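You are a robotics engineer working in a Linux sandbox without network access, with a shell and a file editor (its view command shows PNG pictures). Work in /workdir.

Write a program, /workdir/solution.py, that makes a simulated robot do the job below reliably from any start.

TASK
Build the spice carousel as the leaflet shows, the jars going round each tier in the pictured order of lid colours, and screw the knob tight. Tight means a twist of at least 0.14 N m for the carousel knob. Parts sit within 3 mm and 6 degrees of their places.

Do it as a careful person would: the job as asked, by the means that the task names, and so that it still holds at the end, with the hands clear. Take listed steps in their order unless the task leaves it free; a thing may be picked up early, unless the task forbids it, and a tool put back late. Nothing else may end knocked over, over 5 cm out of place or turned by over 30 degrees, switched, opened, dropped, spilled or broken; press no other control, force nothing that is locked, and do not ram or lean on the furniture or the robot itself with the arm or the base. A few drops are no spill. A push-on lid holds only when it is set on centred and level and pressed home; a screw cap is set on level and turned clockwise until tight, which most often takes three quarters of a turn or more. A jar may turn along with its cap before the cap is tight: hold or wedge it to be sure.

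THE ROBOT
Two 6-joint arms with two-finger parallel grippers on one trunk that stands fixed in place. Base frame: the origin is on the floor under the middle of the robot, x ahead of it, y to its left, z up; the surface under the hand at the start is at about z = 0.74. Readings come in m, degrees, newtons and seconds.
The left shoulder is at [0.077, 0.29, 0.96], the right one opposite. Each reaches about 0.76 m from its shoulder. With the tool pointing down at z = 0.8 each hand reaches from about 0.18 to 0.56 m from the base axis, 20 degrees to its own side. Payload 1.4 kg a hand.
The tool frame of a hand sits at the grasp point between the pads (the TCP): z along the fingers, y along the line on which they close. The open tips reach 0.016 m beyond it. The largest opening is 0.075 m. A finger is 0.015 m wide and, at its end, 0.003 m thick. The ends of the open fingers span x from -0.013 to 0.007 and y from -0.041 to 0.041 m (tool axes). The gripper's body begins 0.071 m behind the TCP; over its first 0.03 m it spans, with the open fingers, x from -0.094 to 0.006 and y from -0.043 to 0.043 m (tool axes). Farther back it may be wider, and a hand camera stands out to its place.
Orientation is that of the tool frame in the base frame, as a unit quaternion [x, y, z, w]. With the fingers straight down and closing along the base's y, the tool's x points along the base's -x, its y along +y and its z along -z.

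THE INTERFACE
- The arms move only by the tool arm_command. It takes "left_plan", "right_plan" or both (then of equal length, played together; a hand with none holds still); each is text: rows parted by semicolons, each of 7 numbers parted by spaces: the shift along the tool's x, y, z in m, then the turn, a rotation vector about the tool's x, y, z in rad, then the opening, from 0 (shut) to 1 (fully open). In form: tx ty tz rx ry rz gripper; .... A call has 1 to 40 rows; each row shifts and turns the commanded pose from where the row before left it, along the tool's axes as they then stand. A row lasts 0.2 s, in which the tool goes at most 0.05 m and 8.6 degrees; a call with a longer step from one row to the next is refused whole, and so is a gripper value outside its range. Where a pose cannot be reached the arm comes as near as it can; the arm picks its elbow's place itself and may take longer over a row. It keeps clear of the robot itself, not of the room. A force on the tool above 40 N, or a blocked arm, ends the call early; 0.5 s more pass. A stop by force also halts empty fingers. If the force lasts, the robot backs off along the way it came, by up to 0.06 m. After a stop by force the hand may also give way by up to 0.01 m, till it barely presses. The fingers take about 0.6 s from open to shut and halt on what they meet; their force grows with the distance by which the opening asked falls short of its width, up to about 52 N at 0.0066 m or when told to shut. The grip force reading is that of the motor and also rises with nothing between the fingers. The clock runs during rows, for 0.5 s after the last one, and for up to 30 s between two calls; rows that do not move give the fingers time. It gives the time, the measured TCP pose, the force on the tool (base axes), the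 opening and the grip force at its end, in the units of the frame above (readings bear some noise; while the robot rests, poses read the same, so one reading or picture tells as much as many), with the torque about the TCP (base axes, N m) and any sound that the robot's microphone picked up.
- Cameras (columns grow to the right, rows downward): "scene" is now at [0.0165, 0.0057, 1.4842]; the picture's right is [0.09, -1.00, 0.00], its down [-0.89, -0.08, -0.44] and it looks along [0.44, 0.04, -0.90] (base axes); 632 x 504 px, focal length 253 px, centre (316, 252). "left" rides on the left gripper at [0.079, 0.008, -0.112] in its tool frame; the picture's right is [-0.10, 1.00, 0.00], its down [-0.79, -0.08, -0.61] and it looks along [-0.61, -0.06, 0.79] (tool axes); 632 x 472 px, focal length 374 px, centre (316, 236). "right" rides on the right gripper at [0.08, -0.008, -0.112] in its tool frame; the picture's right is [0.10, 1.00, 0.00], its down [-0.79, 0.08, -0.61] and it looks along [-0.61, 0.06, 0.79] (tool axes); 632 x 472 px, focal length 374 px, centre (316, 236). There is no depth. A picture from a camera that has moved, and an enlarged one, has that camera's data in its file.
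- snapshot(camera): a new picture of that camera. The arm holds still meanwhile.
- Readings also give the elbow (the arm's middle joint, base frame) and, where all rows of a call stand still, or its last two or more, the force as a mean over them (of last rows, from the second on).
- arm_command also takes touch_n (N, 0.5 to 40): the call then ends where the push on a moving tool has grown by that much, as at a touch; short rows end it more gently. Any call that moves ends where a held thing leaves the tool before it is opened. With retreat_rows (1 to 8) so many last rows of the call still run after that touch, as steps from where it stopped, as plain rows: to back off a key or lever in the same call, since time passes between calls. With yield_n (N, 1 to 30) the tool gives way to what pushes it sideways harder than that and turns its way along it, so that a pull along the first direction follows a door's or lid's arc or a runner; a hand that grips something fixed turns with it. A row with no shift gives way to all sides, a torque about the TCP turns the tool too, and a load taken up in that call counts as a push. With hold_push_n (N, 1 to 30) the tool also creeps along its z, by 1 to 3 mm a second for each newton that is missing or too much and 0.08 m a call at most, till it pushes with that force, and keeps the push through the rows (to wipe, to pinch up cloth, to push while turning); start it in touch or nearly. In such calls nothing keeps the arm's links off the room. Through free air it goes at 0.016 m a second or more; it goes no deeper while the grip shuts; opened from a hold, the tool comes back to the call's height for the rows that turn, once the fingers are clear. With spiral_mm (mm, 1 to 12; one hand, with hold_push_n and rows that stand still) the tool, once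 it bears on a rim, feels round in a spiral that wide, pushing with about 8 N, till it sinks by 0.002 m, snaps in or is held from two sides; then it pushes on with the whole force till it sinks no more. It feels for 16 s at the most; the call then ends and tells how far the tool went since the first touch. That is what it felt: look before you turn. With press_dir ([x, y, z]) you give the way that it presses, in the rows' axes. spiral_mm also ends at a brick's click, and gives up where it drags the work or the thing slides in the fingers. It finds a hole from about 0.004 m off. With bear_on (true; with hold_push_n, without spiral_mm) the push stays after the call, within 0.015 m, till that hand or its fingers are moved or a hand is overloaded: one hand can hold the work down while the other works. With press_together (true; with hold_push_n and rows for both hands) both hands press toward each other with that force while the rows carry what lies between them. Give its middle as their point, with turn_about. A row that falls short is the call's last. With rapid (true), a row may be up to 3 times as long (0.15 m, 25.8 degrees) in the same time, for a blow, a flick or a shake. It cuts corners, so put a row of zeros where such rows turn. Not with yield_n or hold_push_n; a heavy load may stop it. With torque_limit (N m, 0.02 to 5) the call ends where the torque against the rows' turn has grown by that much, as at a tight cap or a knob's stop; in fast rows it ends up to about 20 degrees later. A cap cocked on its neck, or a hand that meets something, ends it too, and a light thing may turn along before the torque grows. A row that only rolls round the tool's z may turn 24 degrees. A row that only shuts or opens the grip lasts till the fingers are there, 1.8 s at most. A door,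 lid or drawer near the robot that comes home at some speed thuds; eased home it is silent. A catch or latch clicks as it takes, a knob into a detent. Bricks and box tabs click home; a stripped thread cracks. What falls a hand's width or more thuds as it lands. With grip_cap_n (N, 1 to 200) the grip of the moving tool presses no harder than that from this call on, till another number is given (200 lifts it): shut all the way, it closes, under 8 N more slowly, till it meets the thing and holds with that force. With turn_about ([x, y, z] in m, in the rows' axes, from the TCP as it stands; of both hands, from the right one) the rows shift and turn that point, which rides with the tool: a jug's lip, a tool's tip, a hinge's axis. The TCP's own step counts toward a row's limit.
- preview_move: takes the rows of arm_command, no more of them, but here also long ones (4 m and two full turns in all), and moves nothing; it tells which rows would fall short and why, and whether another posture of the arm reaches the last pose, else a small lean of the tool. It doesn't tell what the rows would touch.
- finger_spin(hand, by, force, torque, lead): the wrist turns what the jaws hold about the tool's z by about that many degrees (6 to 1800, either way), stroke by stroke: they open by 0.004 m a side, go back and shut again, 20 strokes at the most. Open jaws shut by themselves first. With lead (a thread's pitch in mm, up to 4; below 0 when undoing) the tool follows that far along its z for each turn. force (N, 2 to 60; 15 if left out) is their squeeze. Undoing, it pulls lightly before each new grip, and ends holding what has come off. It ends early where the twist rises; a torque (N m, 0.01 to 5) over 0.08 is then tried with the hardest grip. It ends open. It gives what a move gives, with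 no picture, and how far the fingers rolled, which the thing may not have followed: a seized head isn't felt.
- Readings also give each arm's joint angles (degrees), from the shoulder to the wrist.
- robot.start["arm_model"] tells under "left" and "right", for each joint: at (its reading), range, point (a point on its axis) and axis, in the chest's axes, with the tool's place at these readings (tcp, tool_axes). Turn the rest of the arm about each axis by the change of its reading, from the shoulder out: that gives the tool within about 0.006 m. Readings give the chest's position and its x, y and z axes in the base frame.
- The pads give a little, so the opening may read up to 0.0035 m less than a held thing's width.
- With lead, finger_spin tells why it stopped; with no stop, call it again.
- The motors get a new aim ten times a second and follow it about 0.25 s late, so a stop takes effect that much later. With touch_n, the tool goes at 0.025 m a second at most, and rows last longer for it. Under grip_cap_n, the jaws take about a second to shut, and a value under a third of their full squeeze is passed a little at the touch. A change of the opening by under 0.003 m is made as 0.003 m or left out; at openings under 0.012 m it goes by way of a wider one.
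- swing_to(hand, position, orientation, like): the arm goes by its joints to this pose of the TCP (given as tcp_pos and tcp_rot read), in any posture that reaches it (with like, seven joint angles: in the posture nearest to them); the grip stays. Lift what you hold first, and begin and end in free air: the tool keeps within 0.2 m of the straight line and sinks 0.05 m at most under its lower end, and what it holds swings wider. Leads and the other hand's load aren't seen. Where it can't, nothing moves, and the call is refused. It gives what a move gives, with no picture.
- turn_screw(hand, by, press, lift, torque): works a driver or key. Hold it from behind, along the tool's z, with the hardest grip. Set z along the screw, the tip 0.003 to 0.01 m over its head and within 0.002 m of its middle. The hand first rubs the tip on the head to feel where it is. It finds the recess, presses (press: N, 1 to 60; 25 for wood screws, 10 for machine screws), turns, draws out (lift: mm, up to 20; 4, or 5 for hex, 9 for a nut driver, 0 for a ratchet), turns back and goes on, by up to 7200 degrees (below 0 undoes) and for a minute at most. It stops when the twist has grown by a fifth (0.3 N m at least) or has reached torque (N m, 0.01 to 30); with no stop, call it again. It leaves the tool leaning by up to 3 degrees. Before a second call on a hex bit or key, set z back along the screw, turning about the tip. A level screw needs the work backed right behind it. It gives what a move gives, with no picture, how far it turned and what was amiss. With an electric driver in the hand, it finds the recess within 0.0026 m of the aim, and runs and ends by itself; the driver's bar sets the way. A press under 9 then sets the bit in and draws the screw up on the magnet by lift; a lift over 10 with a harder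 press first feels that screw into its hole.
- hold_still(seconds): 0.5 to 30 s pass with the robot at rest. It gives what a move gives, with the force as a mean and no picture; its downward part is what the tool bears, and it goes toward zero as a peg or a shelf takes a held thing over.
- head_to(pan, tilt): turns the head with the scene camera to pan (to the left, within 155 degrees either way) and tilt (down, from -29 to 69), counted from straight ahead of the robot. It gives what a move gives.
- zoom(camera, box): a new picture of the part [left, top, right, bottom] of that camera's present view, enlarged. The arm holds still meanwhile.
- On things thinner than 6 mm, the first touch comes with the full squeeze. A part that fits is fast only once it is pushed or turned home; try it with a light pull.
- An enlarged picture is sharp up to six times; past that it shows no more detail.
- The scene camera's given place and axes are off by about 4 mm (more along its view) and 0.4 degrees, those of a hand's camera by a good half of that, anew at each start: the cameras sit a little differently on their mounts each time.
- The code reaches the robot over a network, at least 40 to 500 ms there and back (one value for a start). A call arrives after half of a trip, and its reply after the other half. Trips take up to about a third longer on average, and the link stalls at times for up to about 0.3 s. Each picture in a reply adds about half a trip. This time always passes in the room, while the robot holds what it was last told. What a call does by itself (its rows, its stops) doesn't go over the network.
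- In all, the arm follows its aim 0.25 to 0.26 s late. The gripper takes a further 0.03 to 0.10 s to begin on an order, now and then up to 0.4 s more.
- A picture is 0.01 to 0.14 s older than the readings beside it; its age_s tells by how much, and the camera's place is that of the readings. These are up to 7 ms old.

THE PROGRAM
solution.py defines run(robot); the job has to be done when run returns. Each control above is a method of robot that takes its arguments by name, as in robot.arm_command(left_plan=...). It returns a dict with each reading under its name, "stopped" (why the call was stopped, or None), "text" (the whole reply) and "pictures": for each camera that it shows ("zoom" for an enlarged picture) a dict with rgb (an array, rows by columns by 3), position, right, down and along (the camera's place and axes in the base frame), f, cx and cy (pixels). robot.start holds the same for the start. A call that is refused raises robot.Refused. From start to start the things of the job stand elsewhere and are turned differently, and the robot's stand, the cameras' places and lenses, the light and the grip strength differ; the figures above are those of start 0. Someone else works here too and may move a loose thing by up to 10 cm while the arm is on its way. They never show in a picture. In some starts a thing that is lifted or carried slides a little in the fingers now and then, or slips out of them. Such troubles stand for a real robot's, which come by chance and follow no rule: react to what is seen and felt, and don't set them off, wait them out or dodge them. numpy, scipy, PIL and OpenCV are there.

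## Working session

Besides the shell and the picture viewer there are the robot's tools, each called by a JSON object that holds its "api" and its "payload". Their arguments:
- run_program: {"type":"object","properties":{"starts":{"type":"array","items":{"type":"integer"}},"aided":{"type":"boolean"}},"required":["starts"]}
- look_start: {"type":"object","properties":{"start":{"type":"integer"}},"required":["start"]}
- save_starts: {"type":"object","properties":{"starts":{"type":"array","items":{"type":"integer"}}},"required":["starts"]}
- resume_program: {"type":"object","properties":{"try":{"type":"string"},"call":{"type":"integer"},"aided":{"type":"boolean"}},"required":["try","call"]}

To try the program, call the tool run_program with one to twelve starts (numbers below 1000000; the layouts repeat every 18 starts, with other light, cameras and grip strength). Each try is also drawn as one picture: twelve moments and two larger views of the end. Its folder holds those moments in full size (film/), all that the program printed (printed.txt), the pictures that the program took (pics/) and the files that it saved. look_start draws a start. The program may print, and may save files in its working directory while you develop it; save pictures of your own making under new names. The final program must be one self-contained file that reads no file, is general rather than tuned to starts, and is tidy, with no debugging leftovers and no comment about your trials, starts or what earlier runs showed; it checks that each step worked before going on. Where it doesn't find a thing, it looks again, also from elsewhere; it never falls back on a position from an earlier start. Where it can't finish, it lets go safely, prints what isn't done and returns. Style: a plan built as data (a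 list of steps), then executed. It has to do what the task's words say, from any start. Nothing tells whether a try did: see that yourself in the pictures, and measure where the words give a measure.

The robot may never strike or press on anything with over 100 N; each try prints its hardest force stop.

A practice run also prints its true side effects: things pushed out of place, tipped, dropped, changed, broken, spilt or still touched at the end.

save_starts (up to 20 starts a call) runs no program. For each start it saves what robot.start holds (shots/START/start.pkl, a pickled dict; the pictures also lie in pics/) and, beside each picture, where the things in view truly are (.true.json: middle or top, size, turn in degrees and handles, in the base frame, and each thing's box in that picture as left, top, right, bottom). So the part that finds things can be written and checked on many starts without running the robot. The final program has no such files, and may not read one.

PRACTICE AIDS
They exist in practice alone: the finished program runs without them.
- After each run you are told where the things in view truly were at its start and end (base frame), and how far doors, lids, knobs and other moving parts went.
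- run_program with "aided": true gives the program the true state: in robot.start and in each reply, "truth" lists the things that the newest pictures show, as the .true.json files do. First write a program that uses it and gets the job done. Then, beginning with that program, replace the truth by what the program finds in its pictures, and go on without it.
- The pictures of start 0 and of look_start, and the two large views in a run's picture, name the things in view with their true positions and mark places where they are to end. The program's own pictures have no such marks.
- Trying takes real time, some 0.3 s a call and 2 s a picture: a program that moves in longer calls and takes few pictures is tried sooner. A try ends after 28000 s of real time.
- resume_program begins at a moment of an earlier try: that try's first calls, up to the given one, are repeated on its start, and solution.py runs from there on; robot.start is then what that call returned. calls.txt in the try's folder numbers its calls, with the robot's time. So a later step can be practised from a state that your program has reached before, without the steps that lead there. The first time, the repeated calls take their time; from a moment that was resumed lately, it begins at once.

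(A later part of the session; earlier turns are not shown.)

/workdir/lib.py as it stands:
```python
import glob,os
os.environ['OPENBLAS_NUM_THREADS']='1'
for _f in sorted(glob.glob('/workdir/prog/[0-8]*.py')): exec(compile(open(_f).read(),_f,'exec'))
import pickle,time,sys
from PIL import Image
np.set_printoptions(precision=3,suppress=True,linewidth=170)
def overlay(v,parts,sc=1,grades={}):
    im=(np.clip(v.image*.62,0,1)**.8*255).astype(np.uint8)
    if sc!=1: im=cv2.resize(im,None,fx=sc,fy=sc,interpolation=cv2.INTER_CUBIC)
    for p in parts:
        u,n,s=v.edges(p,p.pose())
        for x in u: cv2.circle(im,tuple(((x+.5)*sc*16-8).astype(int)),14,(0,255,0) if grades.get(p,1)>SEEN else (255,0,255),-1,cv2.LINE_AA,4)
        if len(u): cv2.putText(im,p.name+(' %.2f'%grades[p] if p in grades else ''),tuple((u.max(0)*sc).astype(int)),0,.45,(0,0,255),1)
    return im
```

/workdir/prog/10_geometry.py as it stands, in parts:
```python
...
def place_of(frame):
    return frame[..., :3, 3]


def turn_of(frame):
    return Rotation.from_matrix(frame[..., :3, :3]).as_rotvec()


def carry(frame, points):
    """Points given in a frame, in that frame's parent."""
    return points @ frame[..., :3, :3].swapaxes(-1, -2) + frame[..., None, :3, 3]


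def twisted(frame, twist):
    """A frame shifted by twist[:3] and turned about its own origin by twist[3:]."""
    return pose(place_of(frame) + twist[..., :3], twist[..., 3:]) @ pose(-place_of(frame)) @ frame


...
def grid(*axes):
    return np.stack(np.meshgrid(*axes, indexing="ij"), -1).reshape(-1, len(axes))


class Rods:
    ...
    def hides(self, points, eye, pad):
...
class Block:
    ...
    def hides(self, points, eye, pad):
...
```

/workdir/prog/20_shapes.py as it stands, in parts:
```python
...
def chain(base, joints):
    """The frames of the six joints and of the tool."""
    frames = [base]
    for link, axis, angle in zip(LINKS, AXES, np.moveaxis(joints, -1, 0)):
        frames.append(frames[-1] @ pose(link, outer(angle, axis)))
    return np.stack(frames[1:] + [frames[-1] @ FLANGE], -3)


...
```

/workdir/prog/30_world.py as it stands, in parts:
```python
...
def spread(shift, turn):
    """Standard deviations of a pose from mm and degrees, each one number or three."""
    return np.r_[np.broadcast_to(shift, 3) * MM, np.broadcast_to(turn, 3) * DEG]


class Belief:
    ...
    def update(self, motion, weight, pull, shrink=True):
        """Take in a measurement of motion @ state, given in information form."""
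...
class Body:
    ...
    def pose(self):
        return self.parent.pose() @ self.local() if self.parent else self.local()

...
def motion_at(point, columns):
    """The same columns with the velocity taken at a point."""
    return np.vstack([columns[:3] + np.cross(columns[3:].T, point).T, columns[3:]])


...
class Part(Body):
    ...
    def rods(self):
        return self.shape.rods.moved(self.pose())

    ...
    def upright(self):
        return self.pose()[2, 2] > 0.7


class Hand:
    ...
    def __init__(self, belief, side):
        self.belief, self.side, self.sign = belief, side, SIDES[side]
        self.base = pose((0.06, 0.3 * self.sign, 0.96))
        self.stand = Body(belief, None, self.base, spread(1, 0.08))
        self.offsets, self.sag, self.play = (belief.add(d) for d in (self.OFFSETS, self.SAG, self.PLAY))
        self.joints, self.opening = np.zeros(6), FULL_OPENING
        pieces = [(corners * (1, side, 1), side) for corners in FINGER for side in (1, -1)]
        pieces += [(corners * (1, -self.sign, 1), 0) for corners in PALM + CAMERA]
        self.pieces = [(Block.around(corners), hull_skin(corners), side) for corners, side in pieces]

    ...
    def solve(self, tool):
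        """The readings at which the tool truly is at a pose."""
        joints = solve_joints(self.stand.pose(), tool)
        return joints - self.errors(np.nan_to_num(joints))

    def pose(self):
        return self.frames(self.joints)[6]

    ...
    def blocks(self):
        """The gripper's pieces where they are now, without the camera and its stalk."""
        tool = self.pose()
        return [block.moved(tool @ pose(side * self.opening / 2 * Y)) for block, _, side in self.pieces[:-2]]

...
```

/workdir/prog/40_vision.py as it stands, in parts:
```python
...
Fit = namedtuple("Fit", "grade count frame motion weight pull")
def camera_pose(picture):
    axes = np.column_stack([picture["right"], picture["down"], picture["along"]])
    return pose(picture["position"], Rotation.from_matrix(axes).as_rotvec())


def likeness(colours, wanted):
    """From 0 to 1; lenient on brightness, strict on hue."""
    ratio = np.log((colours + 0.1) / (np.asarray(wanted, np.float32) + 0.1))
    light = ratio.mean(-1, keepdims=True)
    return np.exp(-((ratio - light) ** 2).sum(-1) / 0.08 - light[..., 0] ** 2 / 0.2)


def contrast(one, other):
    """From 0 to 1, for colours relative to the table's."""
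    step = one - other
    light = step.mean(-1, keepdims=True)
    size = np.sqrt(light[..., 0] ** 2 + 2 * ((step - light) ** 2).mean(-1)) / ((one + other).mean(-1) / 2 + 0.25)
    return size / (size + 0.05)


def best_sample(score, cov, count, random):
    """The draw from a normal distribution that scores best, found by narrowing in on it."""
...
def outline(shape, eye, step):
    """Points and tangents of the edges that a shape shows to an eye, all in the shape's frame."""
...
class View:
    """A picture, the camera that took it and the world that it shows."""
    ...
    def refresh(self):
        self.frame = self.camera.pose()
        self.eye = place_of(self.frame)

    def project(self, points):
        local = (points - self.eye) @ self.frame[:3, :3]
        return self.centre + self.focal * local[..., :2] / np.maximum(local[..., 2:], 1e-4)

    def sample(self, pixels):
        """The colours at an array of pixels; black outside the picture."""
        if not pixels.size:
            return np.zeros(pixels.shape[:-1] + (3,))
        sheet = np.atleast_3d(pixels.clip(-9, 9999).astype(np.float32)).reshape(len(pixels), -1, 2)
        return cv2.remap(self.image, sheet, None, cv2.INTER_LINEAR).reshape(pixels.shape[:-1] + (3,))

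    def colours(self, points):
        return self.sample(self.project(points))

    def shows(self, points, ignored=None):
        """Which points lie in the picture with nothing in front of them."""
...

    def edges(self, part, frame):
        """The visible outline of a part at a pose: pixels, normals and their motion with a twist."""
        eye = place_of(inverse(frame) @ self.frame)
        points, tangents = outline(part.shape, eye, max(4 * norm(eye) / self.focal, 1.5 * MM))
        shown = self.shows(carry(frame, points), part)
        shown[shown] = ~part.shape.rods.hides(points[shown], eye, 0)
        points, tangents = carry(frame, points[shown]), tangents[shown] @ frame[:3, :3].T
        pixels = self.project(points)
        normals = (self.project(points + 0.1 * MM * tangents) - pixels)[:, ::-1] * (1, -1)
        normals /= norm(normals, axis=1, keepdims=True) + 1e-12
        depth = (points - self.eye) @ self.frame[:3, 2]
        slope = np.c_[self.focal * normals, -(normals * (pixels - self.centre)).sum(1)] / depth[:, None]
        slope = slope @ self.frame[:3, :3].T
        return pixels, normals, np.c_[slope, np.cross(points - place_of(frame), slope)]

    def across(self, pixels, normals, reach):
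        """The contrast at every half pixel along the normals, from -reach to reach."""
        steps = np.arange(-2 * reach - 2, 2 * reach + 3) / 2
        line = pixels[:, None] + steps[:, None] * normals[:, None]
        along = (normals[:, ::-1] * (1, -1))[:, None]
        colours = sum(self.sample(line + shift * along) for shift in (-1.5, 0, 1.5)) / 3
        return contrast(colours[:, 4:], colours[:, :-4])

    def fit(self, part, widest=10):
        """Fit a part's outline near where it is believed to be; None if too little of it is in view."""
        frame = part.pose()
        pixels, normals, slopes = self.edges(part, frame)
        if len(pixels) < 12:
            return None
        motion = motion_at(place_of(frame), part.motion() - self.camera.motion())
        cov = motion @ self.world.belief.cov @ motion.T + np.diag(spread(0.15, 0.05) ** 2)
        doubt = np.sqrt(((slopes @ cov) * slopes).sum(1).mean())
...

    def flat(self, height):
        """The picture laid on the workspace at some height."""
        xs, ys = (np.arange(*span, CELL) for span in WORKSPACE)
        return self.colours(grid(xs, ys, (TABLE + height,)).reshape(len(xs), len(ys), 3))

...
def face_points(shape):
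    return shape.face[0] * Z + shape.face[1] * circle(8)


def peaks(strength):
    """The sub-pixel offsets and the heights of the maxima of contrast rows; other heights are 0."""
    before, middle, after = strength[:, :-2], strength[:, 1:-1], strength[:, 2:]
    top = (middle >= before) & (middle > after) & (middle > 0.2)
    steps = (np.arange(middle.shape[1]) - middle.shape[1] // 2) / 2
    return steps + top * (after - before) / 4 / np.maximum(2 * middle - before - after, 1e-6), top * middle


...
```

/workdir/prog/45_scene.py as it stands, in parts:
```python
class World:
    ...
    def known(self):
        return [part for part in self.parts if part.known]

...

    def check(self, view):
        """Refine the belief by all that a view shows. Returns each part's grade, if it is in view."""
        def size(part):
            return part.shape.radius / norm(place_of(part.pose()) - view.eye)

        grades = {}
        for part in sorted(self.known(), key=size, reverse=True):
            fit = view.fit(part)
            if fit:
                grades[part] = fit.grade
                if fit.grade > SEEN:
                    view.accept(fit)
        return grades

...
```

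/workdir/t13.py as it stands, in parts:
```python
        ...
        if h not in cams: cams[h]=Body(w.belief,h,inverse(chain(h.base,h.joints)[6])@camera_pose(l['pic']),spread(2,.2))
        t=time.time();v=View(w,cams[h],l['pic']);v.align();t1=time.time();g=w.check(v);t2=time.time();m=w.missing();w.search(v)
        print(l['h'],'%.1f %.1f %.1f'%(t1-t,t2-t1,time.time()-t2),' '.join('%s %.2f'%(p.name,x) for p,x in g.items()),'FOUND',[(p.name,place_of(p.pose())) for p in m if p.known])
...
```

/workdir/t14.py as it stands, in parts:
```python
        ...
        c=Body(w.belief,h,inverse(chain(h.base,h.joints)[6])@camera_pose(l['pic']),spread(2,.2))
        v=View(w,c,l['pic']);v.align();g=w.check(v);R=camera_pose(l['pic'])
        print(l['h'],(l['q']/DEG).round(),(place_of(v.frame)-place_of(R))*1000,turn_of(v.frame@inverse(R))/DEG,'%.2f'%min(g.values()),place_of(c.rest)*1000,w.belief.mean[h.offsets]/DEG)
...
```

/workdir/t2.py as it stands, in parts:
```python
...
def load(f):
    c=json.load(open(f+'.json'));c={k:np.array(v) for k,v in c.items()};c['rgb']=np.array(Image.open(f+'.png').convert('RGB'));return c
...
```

```bash
cd /workdir && cat > t15.py <<'E'
exec(open('lib.py').read())
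log,truth=pickle.load(open('runs/007_start7/log.pkl','rb'))
for l in log:
    if l['h']=='right' and 'qc' in l:
        h=l['h'];T=chain(pose((.06,-.3,.96)),l['q'])[6];r=l['r'];Tr=pose(r[h+'_tcp_pos'],Rotation.from_quat(r[h+'_tcp_rot']).as_rotvec())
        c=inverse(T)@camera_pose(l['pic']);print((l['q']/DEG).round(),place_of(c)*1000,turn_of(c)/DEG,(place_of(T)-place_of(Tr))*1000)
print({k:v for k,v in l['pic'].items() if k!='rgb'})
for k in range(5):
    s=pickle.load(open(f'shots/{k}/start.pkl','rb'))
    for h in SIDES:
        Tr=pose(s[h+'_tcp_pos'],Rotation.from_quat(s[h+'_tcp_rot']).as_rotvec());c=inverse(Tr)@camera_pose(s['pictures'][h]);print(h,place_of(c)*1000,turn_of(c)/DEG,end='   ')
    print()
E
python3 t15.py | awk 'NR<14 || NR>26'
```

```text
[  2.  12.  16. -27.   3.  99.] [  78.96    -8.13  -112.095] [-30.61  -27.755  80.976] [-0.013 -0.007 -0.029]
[  8.  21.   1. -15.  -4.  35.] [  78.94    -7.564 -112.183] [-30.631 -27.667  80.986] [-0.016  0.021 -0.086]
[ 13.  30. -14. -18.   3.  64.] [  79.012   -7.787 -112.143] [-30.63  -27.721  80.996] [-0.008 -0.03   0.011]
[ 14.  33. -16. -17.   4.  66.] [  78.699   -7.449 -112.325] [-30.618 -27.693  81.025] [ 0.035  0.003 -0.032]
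[ 21.  25.  -5. -19.  -0. -30.] [  79.466   -7.036 -112.299] [-30.642 -27.624  80.979] [ 0.04  -0.03   0.007]
[  9.  33. -20.  -8.  32.  99.] [  79.073   -8.003 -111.813] [-30.647 -27.718  81.016] [ 0.011  0.025 -0.002]
[ 13.   8.  21. -60. -16. -26.] [  79.466   -7.069 -112.306] [-30.64  -27.597  81.093] [ 0.01   0.063 -0.022]
[ 13.  10.  19. -58. -15. -24.] [  79.357   -7.123 -112.185] [-30.669 -27.595  81.049] [ 0.017 -0.014 -0.024]
[ 23.  14.   1. -27.  13.  51.] [  78.649   -7.621 -112.466] [-30.621 -27.713  81.022] [-0.003  0.013 -0.02 ]
[  0.   6.  15. -48.   0.  -0.] [  79.313   -6.876 -112.061] [-30.664 -27.624  81.085] [0.056 0.03  0.014]
[ 15.   0.  17. -41. -15. -31.] [  79.445   -6.767 -112.336] [-30.636 -27.61   81.102] [ 0.038 -0.017 -0.035]
[ 15.   2.  15. -39. -14. -29.] [  79.682   -7.117 -112.216] [-30.619 -27.583  81.035] [-0.001 -0.009 -0.022]
[  9.  26.  -3. -23.  -2.  70.] [  78.706   -7.818 -112.163] [-30.631 -27.742  80.928] [-0.039  0.005  0.023]
[ 36.  16.  -9.  -8.   1. -35.] [  79.494   -7.003 -112.29 ] [-30.607 -27.703  81.029] [-0.015 -0.107 -0.043]
{'position': array([0.206, 0.196, 1.045]), 'right': array([-0.082,  0.995,  0.06 ]), 'down': array([ 0.331, -0.03 ,  0.943]), 'along': array([ 0.94 ,  0.097, -0.327]), 'f': 374.1, 'cx': 316.0, 'cy': 236.0, 'age_s': 0.086}
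left [  80.188    7.62  -112.775] [-28.295 -31.349  91.714]   right [  80.122   -8.532 -111.94 ] [-30.647 -27.823  81.075]   
left [  79.335    6.89  -112.604] [-28.383 -31.52   91.772]   right [  78.806   -7.576 -112.651] [-30.518 -27.888  81.18 ]   
left [  79.156    8.693 -112.738] [-28.527 -31.316  91.744]   right [  80.012   -7.258 -112.421] [-30.628 -27.647  81.146]   
left [  78.384    7.12  -112.543] [-28.335 -31.431  91.699]   right [  78.84    -7.121 -112.455] [-30.491 -27.721  81.102]   
left [  79.145    9.139 -112.924] [-28.233 -31.482  91.704]   right [  79.832   -7.007 -112.215] [-30.478 -27.737  81.03 ]   
```

```bash
cd /workdir && python3 - <<'E'
s=open('prog/40_vision.py').read()
a=s.index('    def edges(self');b=s.index('    def across')
s=s[:a]+'''    def edges(self, parts, twist):
        """The outlines in view of parts that twist about the first one: pixels, normals, slopes."""
        pivot = twisted(parts[0].pose(), twist)
        points, tangents = [], []
        for part in parts:
            frame = pivot @ inverse(parts[0].pose()) @ part.pose()
            eye = place_of(inverse(frame) @ self.frame)
            spots, ways = outline(part.shape, eye, max(4 * norm(eye) / self.focal, 1.5 * MM))
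            shown = self.shows(carry(frame, spots), part)
            shown[shown] = ~part.shape.rods.hides(spots[shown], eye, 0)
            points.append(carry(frame, spots[shown]))
            tangents.append(ways[shown] @ frame[:3, :3].T)
        points, tangents = np.vstack(points), np.vstack(tangents)
        pixels = self.project(points)
        normals = (self.project(points + 0.1 * MM * tangents) - pixels)[:, ::-1] * (1, -1)
        normals /= norm(normals, axis=1, keepdims=True) + 1e-12
        depth = (points - self.eye) @ self.frame[:3, 2]
        slope = np.c_[self.focal * normals, -(normals * (pixels - self.centre)).sum(1)] / depth[:, None]
        slope = slope @ self.frame[:3, :3].T
        return pixels, normals, np.c_[slope, np.cross(points - place_of(pivot), slope)]

'''+s[b:]
a=s.index('    def fit(self');b=s.index('    def flat')
s=s[:a]+'''    def fit(self, parts, widest=10):
        """Fit the outlines of parts, as one body, near where they are believed to be.

        The search spreads by widest pixels at most. Gives None if too little is in view.
        """
        frame = parts[0].pose()
        pixels, normals, slopes = self.edges(parts, np.zeros(6))
        if len(pixels) < 12:
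            return None
        motion = motion_at(place_of(frame), parts[0].motion() - self.camera.motion())
        cov = motion @ self.world.belief.cov @ motion.T + np.diag(spread(0.15, 0.05) ** 2)
        doubt = np.sqrt(((slopes @ cov) * slopes).sum(1).mean())
        width = min(doubt, widest)
        reach = int(3 * width) + 3
        strength, rows = self.across(pixels, normals, reach), np.arange(len(pixels))
        strength = cv2.GaussianBlur(strength, (0, 1), 0.5 + width / 4)

        def score(twists):
            steps = np.rint(2 * (twists @ slopes.T + reach)).astype(int)
            return strength[rows, steps.clip(0, 4 * reach)].mean(1)

        twist = best_sample(score, cov * (width / doubt) ** 2, 400, self.world.random)
        unit = np.hypot(0.7, 0.2 * MM * self.focal / norm(place_of(frame) - self.eye))
        for blurs in ((5, 4, 3, 2.5, 2), (2, 1.5, 1, 1)):
            pixels, normals, slopes = self.edges(parts, twist)
            if len(pixels) < 12:
                return None
            offsets, heights = peaks(self.across(pixels, normals, 8))
            offsets += (slopes @ twist)[:, None]
            for blur in np.minimum(blurs, 1 + width) * unit:
                weights = heights**2 * np.exp(-((offsets - (slopes @ twist)[:, None]) / blur) ** 2 / 2)
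                found = np.take_along_axis(offsets, weights.argmax(1)[:, None], 1)[:, 0]
                weights = weights.max(1)
                trust = slopes.T * weights / (unit**2 * np.sqrt(weights.sum() + 1))
                weight, pull = trust @ slopes, trust @ found
                twist = np.linalg.solve(inverse(cov) + weight, pull)
        return Fit(np.minimum(weights / 0.2, 1).mean(), len(pixels), twisted(frame, twist), motion, weight, pull)

    def accept(self, fit, shrink=True):
        self.world.belief.update(fit.motion, fit.weight, fit.pull, shrink)
        self.refresh()

    def align(self):
        """Bring a hand's camera whose pose is still rough into line, by colours and then by edges."""
        parts = [part for part in self.world.known() if part.upright() and not part.parent]
        points = np.vstack([carry(part.pose(), face_points(part.shape)) for part in parts])
        wanted = np.repeat([part.colour for part in parts], len(points) // len(parts), 0)
        motion = motion_at(self.eye, self.camera.motion())
        columns, rows = (np.arange(0, size, 8) for size in self.image.shape[1::-1])
        rays = carry(self.frame, 0.2 * grid((columns - self.centre[0]) / self.focal,
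                                            (rows - self.centre[1]) / self.focal, (1,)))
        covered = np.any([block.hides(rays, self.eye, 2 * MM) for block in self.camera.parent.blocks()], 0)
        free = np.pad(~covered.reshape(len(columns), len(rows)), 1)

        def score(twists):
            seen = self.project(carry(self.frame @ inverse(twisted(self.frame, twists)), points))
            cells = (seen / 8 + 1.5).clip(0, np.array(free.shape) - 1).astype(int)
            return ((likeness(self.sample(seen), wanted) - 0.3) * free[cells[..., 0], cells[..., 1]]).sum(1) / 20

        twist = best_sample(score, motion @ self.world.belief.cov @ motion.T, 4000, self.world.random)
        weight = np.diag(spread(0.1, 0.02) ** -2)
        self.accept(Fit(1, 0, None, motion, weight, weight @ twist), shrink=False)
        for widest in (6, 3):
            fit = self.fit(parts, widest)
            if fit:
                self.accept(fit, shrink=False)

'''+s[b:]
open('prog/40_vision.py','w').write(s)
s=open('prog/45_scene.py').read()
s=s.replace('view.fit(part','view.fit([part]').replace('def check(self, view):','def check(self, view, widest=10):').replace('fit = view.fit([part])\n','fit = view.fit([part], widest)\n')
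open('prog/45_scene.py','w').write(s)
s=open('prog/30_world.py').read()
s=s.replace('spread(1, 0.08)','spread(2, 0.3)')
open('prog/30_world.py','w').write(s)
s=open('lib.py').read().replace('v.edges(p,p.pose())','v.edges([p],np.zeros(6))');open('lib.py','w').write(s)
for f in('t13.py','t14.py'):
    s=open(f).read().replace('v.align();t1=time.time();g=w.check(v)','v.align();t1=time.time();g=w.check(v,2)').replace('v.align();g=w.check(v)','v.align();g=w.check(v,2)');open(f,'w').write(s)
E
python3 t14.py runs/010_start19 runs/010_start24 runs/010_start27 | cut -c1-100; python3 t13.py runs/010_start19 runs/010_start24 runs/010_start27 | grep -v '^ '
```

```text
leaflet 0.91447216 [0.588 0.015 0.74 ] [0. 0. 0.] 0.5252666473388672
search 4.912776947021484 ['knob'] [-0.092 -0.194  0.779  0.16   0.003 -0.009]
scene [-0.291 -0.789  3.471  0.474  0.123  0.086]
left [  0.   2.   1. -17.  -1.  -0.] [-3.707 -0.24   2.941] [-0.687  0.223  1.124] 0.95 [  79.287   
left [-49.   2.   4.  -6.  -1. -90.] [-0.525  2.782  2.161] [ 0.826 -0.069  1.518] 0.89 [  80.537   
left [-24. -12.  31. -15.  14. -76.] [-2.177  1.486  1.395] [ 0.034 -0.188  1.184] 0.96 [  80.425   
right [ -0.   2.   1. -17.   1.  -1.] [1.107 6.645 5.399] [ 0.667  2.992 -4.94 ] 0.87 [  79.804   -7
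right [49.  2.  4. -6.  1. 89.] [  4.92  -14.843   0.851] [-3.338  1.595 -5.108] 0.26 [  78.698   -7
right [ 24. -11.  30. -15. -14.  77.] [ 0.938 -5.518  4.17 ] [-1.819  1.354 -4.454] 0.75 [  78.938  
leaflet 0.9690593 [0.585 0.015 0.74 ] [0. 0. 2.] 0.5114269256591797
search 4.974292516708374 [] [-0.149  0.021  0.855 -0.025  0.001  0.003]
scene [-0.63   0.748  4.417 -0.093  0.126  0.119]
left [  0.   2.   0. -17.  -1.  -1.] [-1.654  1.391 -1.202] [ 2.046 -0.869 -0.478] 0.97 [  79.056   
left [-50.   1.   4.  -6.  -1. -90.] [ -1.98  -11.037   3.805] [ 1.034 -2.583 -0.774] 0.82 [  80.096
left [-24. -11.  30. -15.  13. -77.] [ 1.831 -7.263  1.821] [ 1.22  -1.828 -1.446] 0.45 [  80.194   
right [ -0.   2.   1. -16.   1.   1.] [-5.478 -3.526 -5.504] [-2.146 -4.478  2.388] 0.93 [  79.726  
right [49.  0.  4. -6.  1. 90.] [-6.9   17.75   7.269] [ 2.198 -4.022  2.759] 0.88 [  79.02    -7.84
right [ 24. -11.  31. -15. -14.  77.] [-2.352  9.307  2.167] [ 0.717 -3.886  3.418] 0.86 [  79.125  
leaflet 0.90281063 [ 0.609 -0.063  0.74 ] [ 0.  0. -2.] 0.5421366691589355
search 5.0228354930877686 ['collar'] [-0.19   0.073 -1.506 -0.107 -0.041 -0.001]
scene [ 0.249 -1.086 -1.286 -0.429  0.001 -0.028]
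left [  0.   2.   0. -16.  -1.  -1.] [-5.222  0.473  4.342] [ 0.054  0.103 -0.659] 0.93 [  78.817   
left [-49.   1.   4.  -6.  -1. -89.] [ 0.791 -1.641  3.453] [ 0.627 -0.087 -0.391] 0.94 [  80.264   
left [-24. -11.  30. -15.  14. -77.] [ 0.168 -2.42   3.958] [-0.005  0.155 -0.942] 0.89 [  80.404   
right [  0.   2.   1. -16.   1.  -1.] [-3.252  1.431  6.73 ] [ 0.187  2.94  -0.854] 0.93 [  79.651  
right [50.  2.  4. -6.  1. 90.] [ 9.758 -9.114  2.2  ] [-2.61   1.33  -0.945] 0.70 [  79.056   -7.97
right [ 23. -11.  31. -15. -13.  77.] [ 5.638 -3.434  6.083] [-1.619  1.932 -0.494] 0.77 [  78.789  
leaflet 0.91447216 [0.588 0.015 0.74 ] [0. 0. 0.] 0.4564168453216553
search 4.803953409194946 ['knob'] [-0.092 -0.194  0.779  0.16   0.003 -0.009]
white [0.45 0.39 0.29]
grey [0.5  0.48 0.36]
left 0.4 0.1 0.6 turntable 1.00 foot 1.00 teal 0.99 pink 0.97 yellow 0.95 orange 1.00 spacer 1.00 FOUND []
left 0.6 0.1 0.5 foot 0.98 turntable 0.92 white 0.92 red 0.97 black 0.89 brown 0.99 green 1.00 grey 0.96 blue 1.00 collar 0.93 FOUND []
left 0.5 0.1 0.5 white 0.98 teal 0.94 pink 1.00 yellow 0.97 collar 0.96 collar 1.00 FOUND []
right 0.4 0.1 0.6 turntable 0.98 foot 1.00 grey 0.86 brown 0.93 orange 1.00 FOUND []
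right 0.4 0.1 0.5 foot 0.94 green 0.92 black 0.93 red 0.99 teal 0.98 purple 0.87 collar 0.96 collar 1.00 spacer 1.00 FOUND [('knob', array([ 0.183, -0.231,  0.752]))]
right 0.4 0.1 0.0 turntable 0.98 blue 0.95 grey 0.91 green 0.93 knob 0.87 FOUND []
[-4.978 -6.337] [2.275 1.272] [-4.073  0.633  0.8    0.156  0.17  -0.542]
leaflet 0.9690593 [0.585 0.015 0.74 ] [0. 0. 2.] 0.5331394672393799
search 5.040532350540161 [] [-0.149  0.021  0.855 -0.025  0.001  0.003]
white [0.71 0.66 0.5 ]
grey [0.57 0.61 0.45]
left 0.5 0.1 0.0 turntable 0.99 foot 0.98 red 1.00 teal 0.98 blue 0.97 collar 0.97 FOUND []
left 0.5 0.1 0.0 foot 0.95 orange 0.97 purple 0.94 black 0.83 knob 0.85 brown 0.97 spacer 1.00 FOUND []
left 0.6 0.1 0.0 turntable 1.00 white 0.97 pink 0.96 red 0.96 purple 0.89 teal 0.98 knob 0.83 collar 0.93 FOUND []
right 0.4 0.1 0.0 turntable 0.99 foot 1.00 grey 0.84 blue 0.99 FOUND []
right 0.5 0.1 0.0 foot 0.93 black 0.90 green 0.91 orange 0.99 teal 0.99 red 0.99 white 0.90 collar 0.91 yellow 0.93 collar 1.00 FOUND []
right 0.4 0.1 0.0 turntable 0.98 brown 0.95 green 0.92 grey 0.79 black 0.94 collar 0.85 FOUND []
[-4.21 -0.39] [1.663 0.767] [-2.819 -1.702  1.88  -0.057  0.175  0.45 ]
leaflet 0.90281063 [ 0.609 -0.063  0.74 ] [ 0.  0. -2.] 0.5250253677368164
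search 4.993813514709473 ['collar'] [-0.19   0.073 -1.506 -0.107 -0.041 -0.001]
white [1.03 0.98 0.84]
grey [0.55 0.6  0.43]
left 0.4 0.1 0.3 turntable 1.00 foot 1.00 yellow 0.99 pink 0.98 white 0.95 spacer 1.00 FOUND []
left 0.5 0.1 0.3 foot 0.99 purple 0.91 yellow 0.97 teal 0.97 orange 0.95 black 0.96 green 1.00 collar 1.00 FOUND [('collar', array([0.184, 0.067, 0.74 ]))]
left 0.5 0.1 0.0 turntable 0.99 purple 0.97 pink 0.87 FOUND []
right 0.4 0.1 0.0 turntable 0.77 foot 0.93 blue 0.95 brown 0.96 grey 0.94 white 0.94 spacer 1.00 FOUND []
right 0.4 0.1 0.0 foot 0.98 turntable 1.00 orange 0.96 teal 1.00 yellow 0.97 red 0.96 purple 0.98 knob 0.78 FOUND []
right 0.5 0.1 0.0 turntable 0.99 foot 1.00 black 0.92 green 0.82 blue 0.92 orange 0.98 knob 0.86 white 0.87 FOUND []
[-4.407  5.04 ] [1.761 1.056] [-2.79   1.199 -1.151 -0.028  0.042 -0.431]
```

```bash
cd /workdir && python3 t14.py runs/010_start19 runs/010_start24 runs/010_start27 >/dev/null; cat > t16.py <<'E'
exec(open('lib.py').read())
V=pickle.load(open('/tmp/V.pkl','rb'))
xs=np.arange(.14,.19,.001);zs=np.arange(.76,.92,.002)
S=np.zeros((len(xs),len(zs)))
for k,(F,f,c,im) in enumerate(V):
    if k%3==0: continue
    v=View.__new__(View);v.frame=F;v.eye=F[:3,3];v.focal=f;v.centre=c;v.image=im
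    for i,x in enumerate(xs):
        P=grid((x,),np.linspace(-.38,.38,60),zs).reshape(60,len(zs),3);u=v.project(P);ok=(u[...,0]>5)&(u[...,0]<625)&(u[...,1]>5)&(u[...,1]<300)
        S[i]+=(contrast(v.colours(P+[.0008,0,0]),v.colours(P-[.0008,0,0]))**2*ok).sum(0)/np.maximum(ok.sum(0),10)
M=(S==maximum_filter(S,5))
for i,j in sorted(np.argwhere(M),key=lambda c:-S[tuple(c)])[:6]: print(xs[i].round(3),zs[j].round(3),S[i,j].round(2))
E
python3 t16.py
```

```text
0.162 0.792 7.89
0.163 0.858 6.35
0.168 0.866 5.99
0.176 0.878 4.51
0.182 0.84 4.46
0.186 0.85 4.25
```

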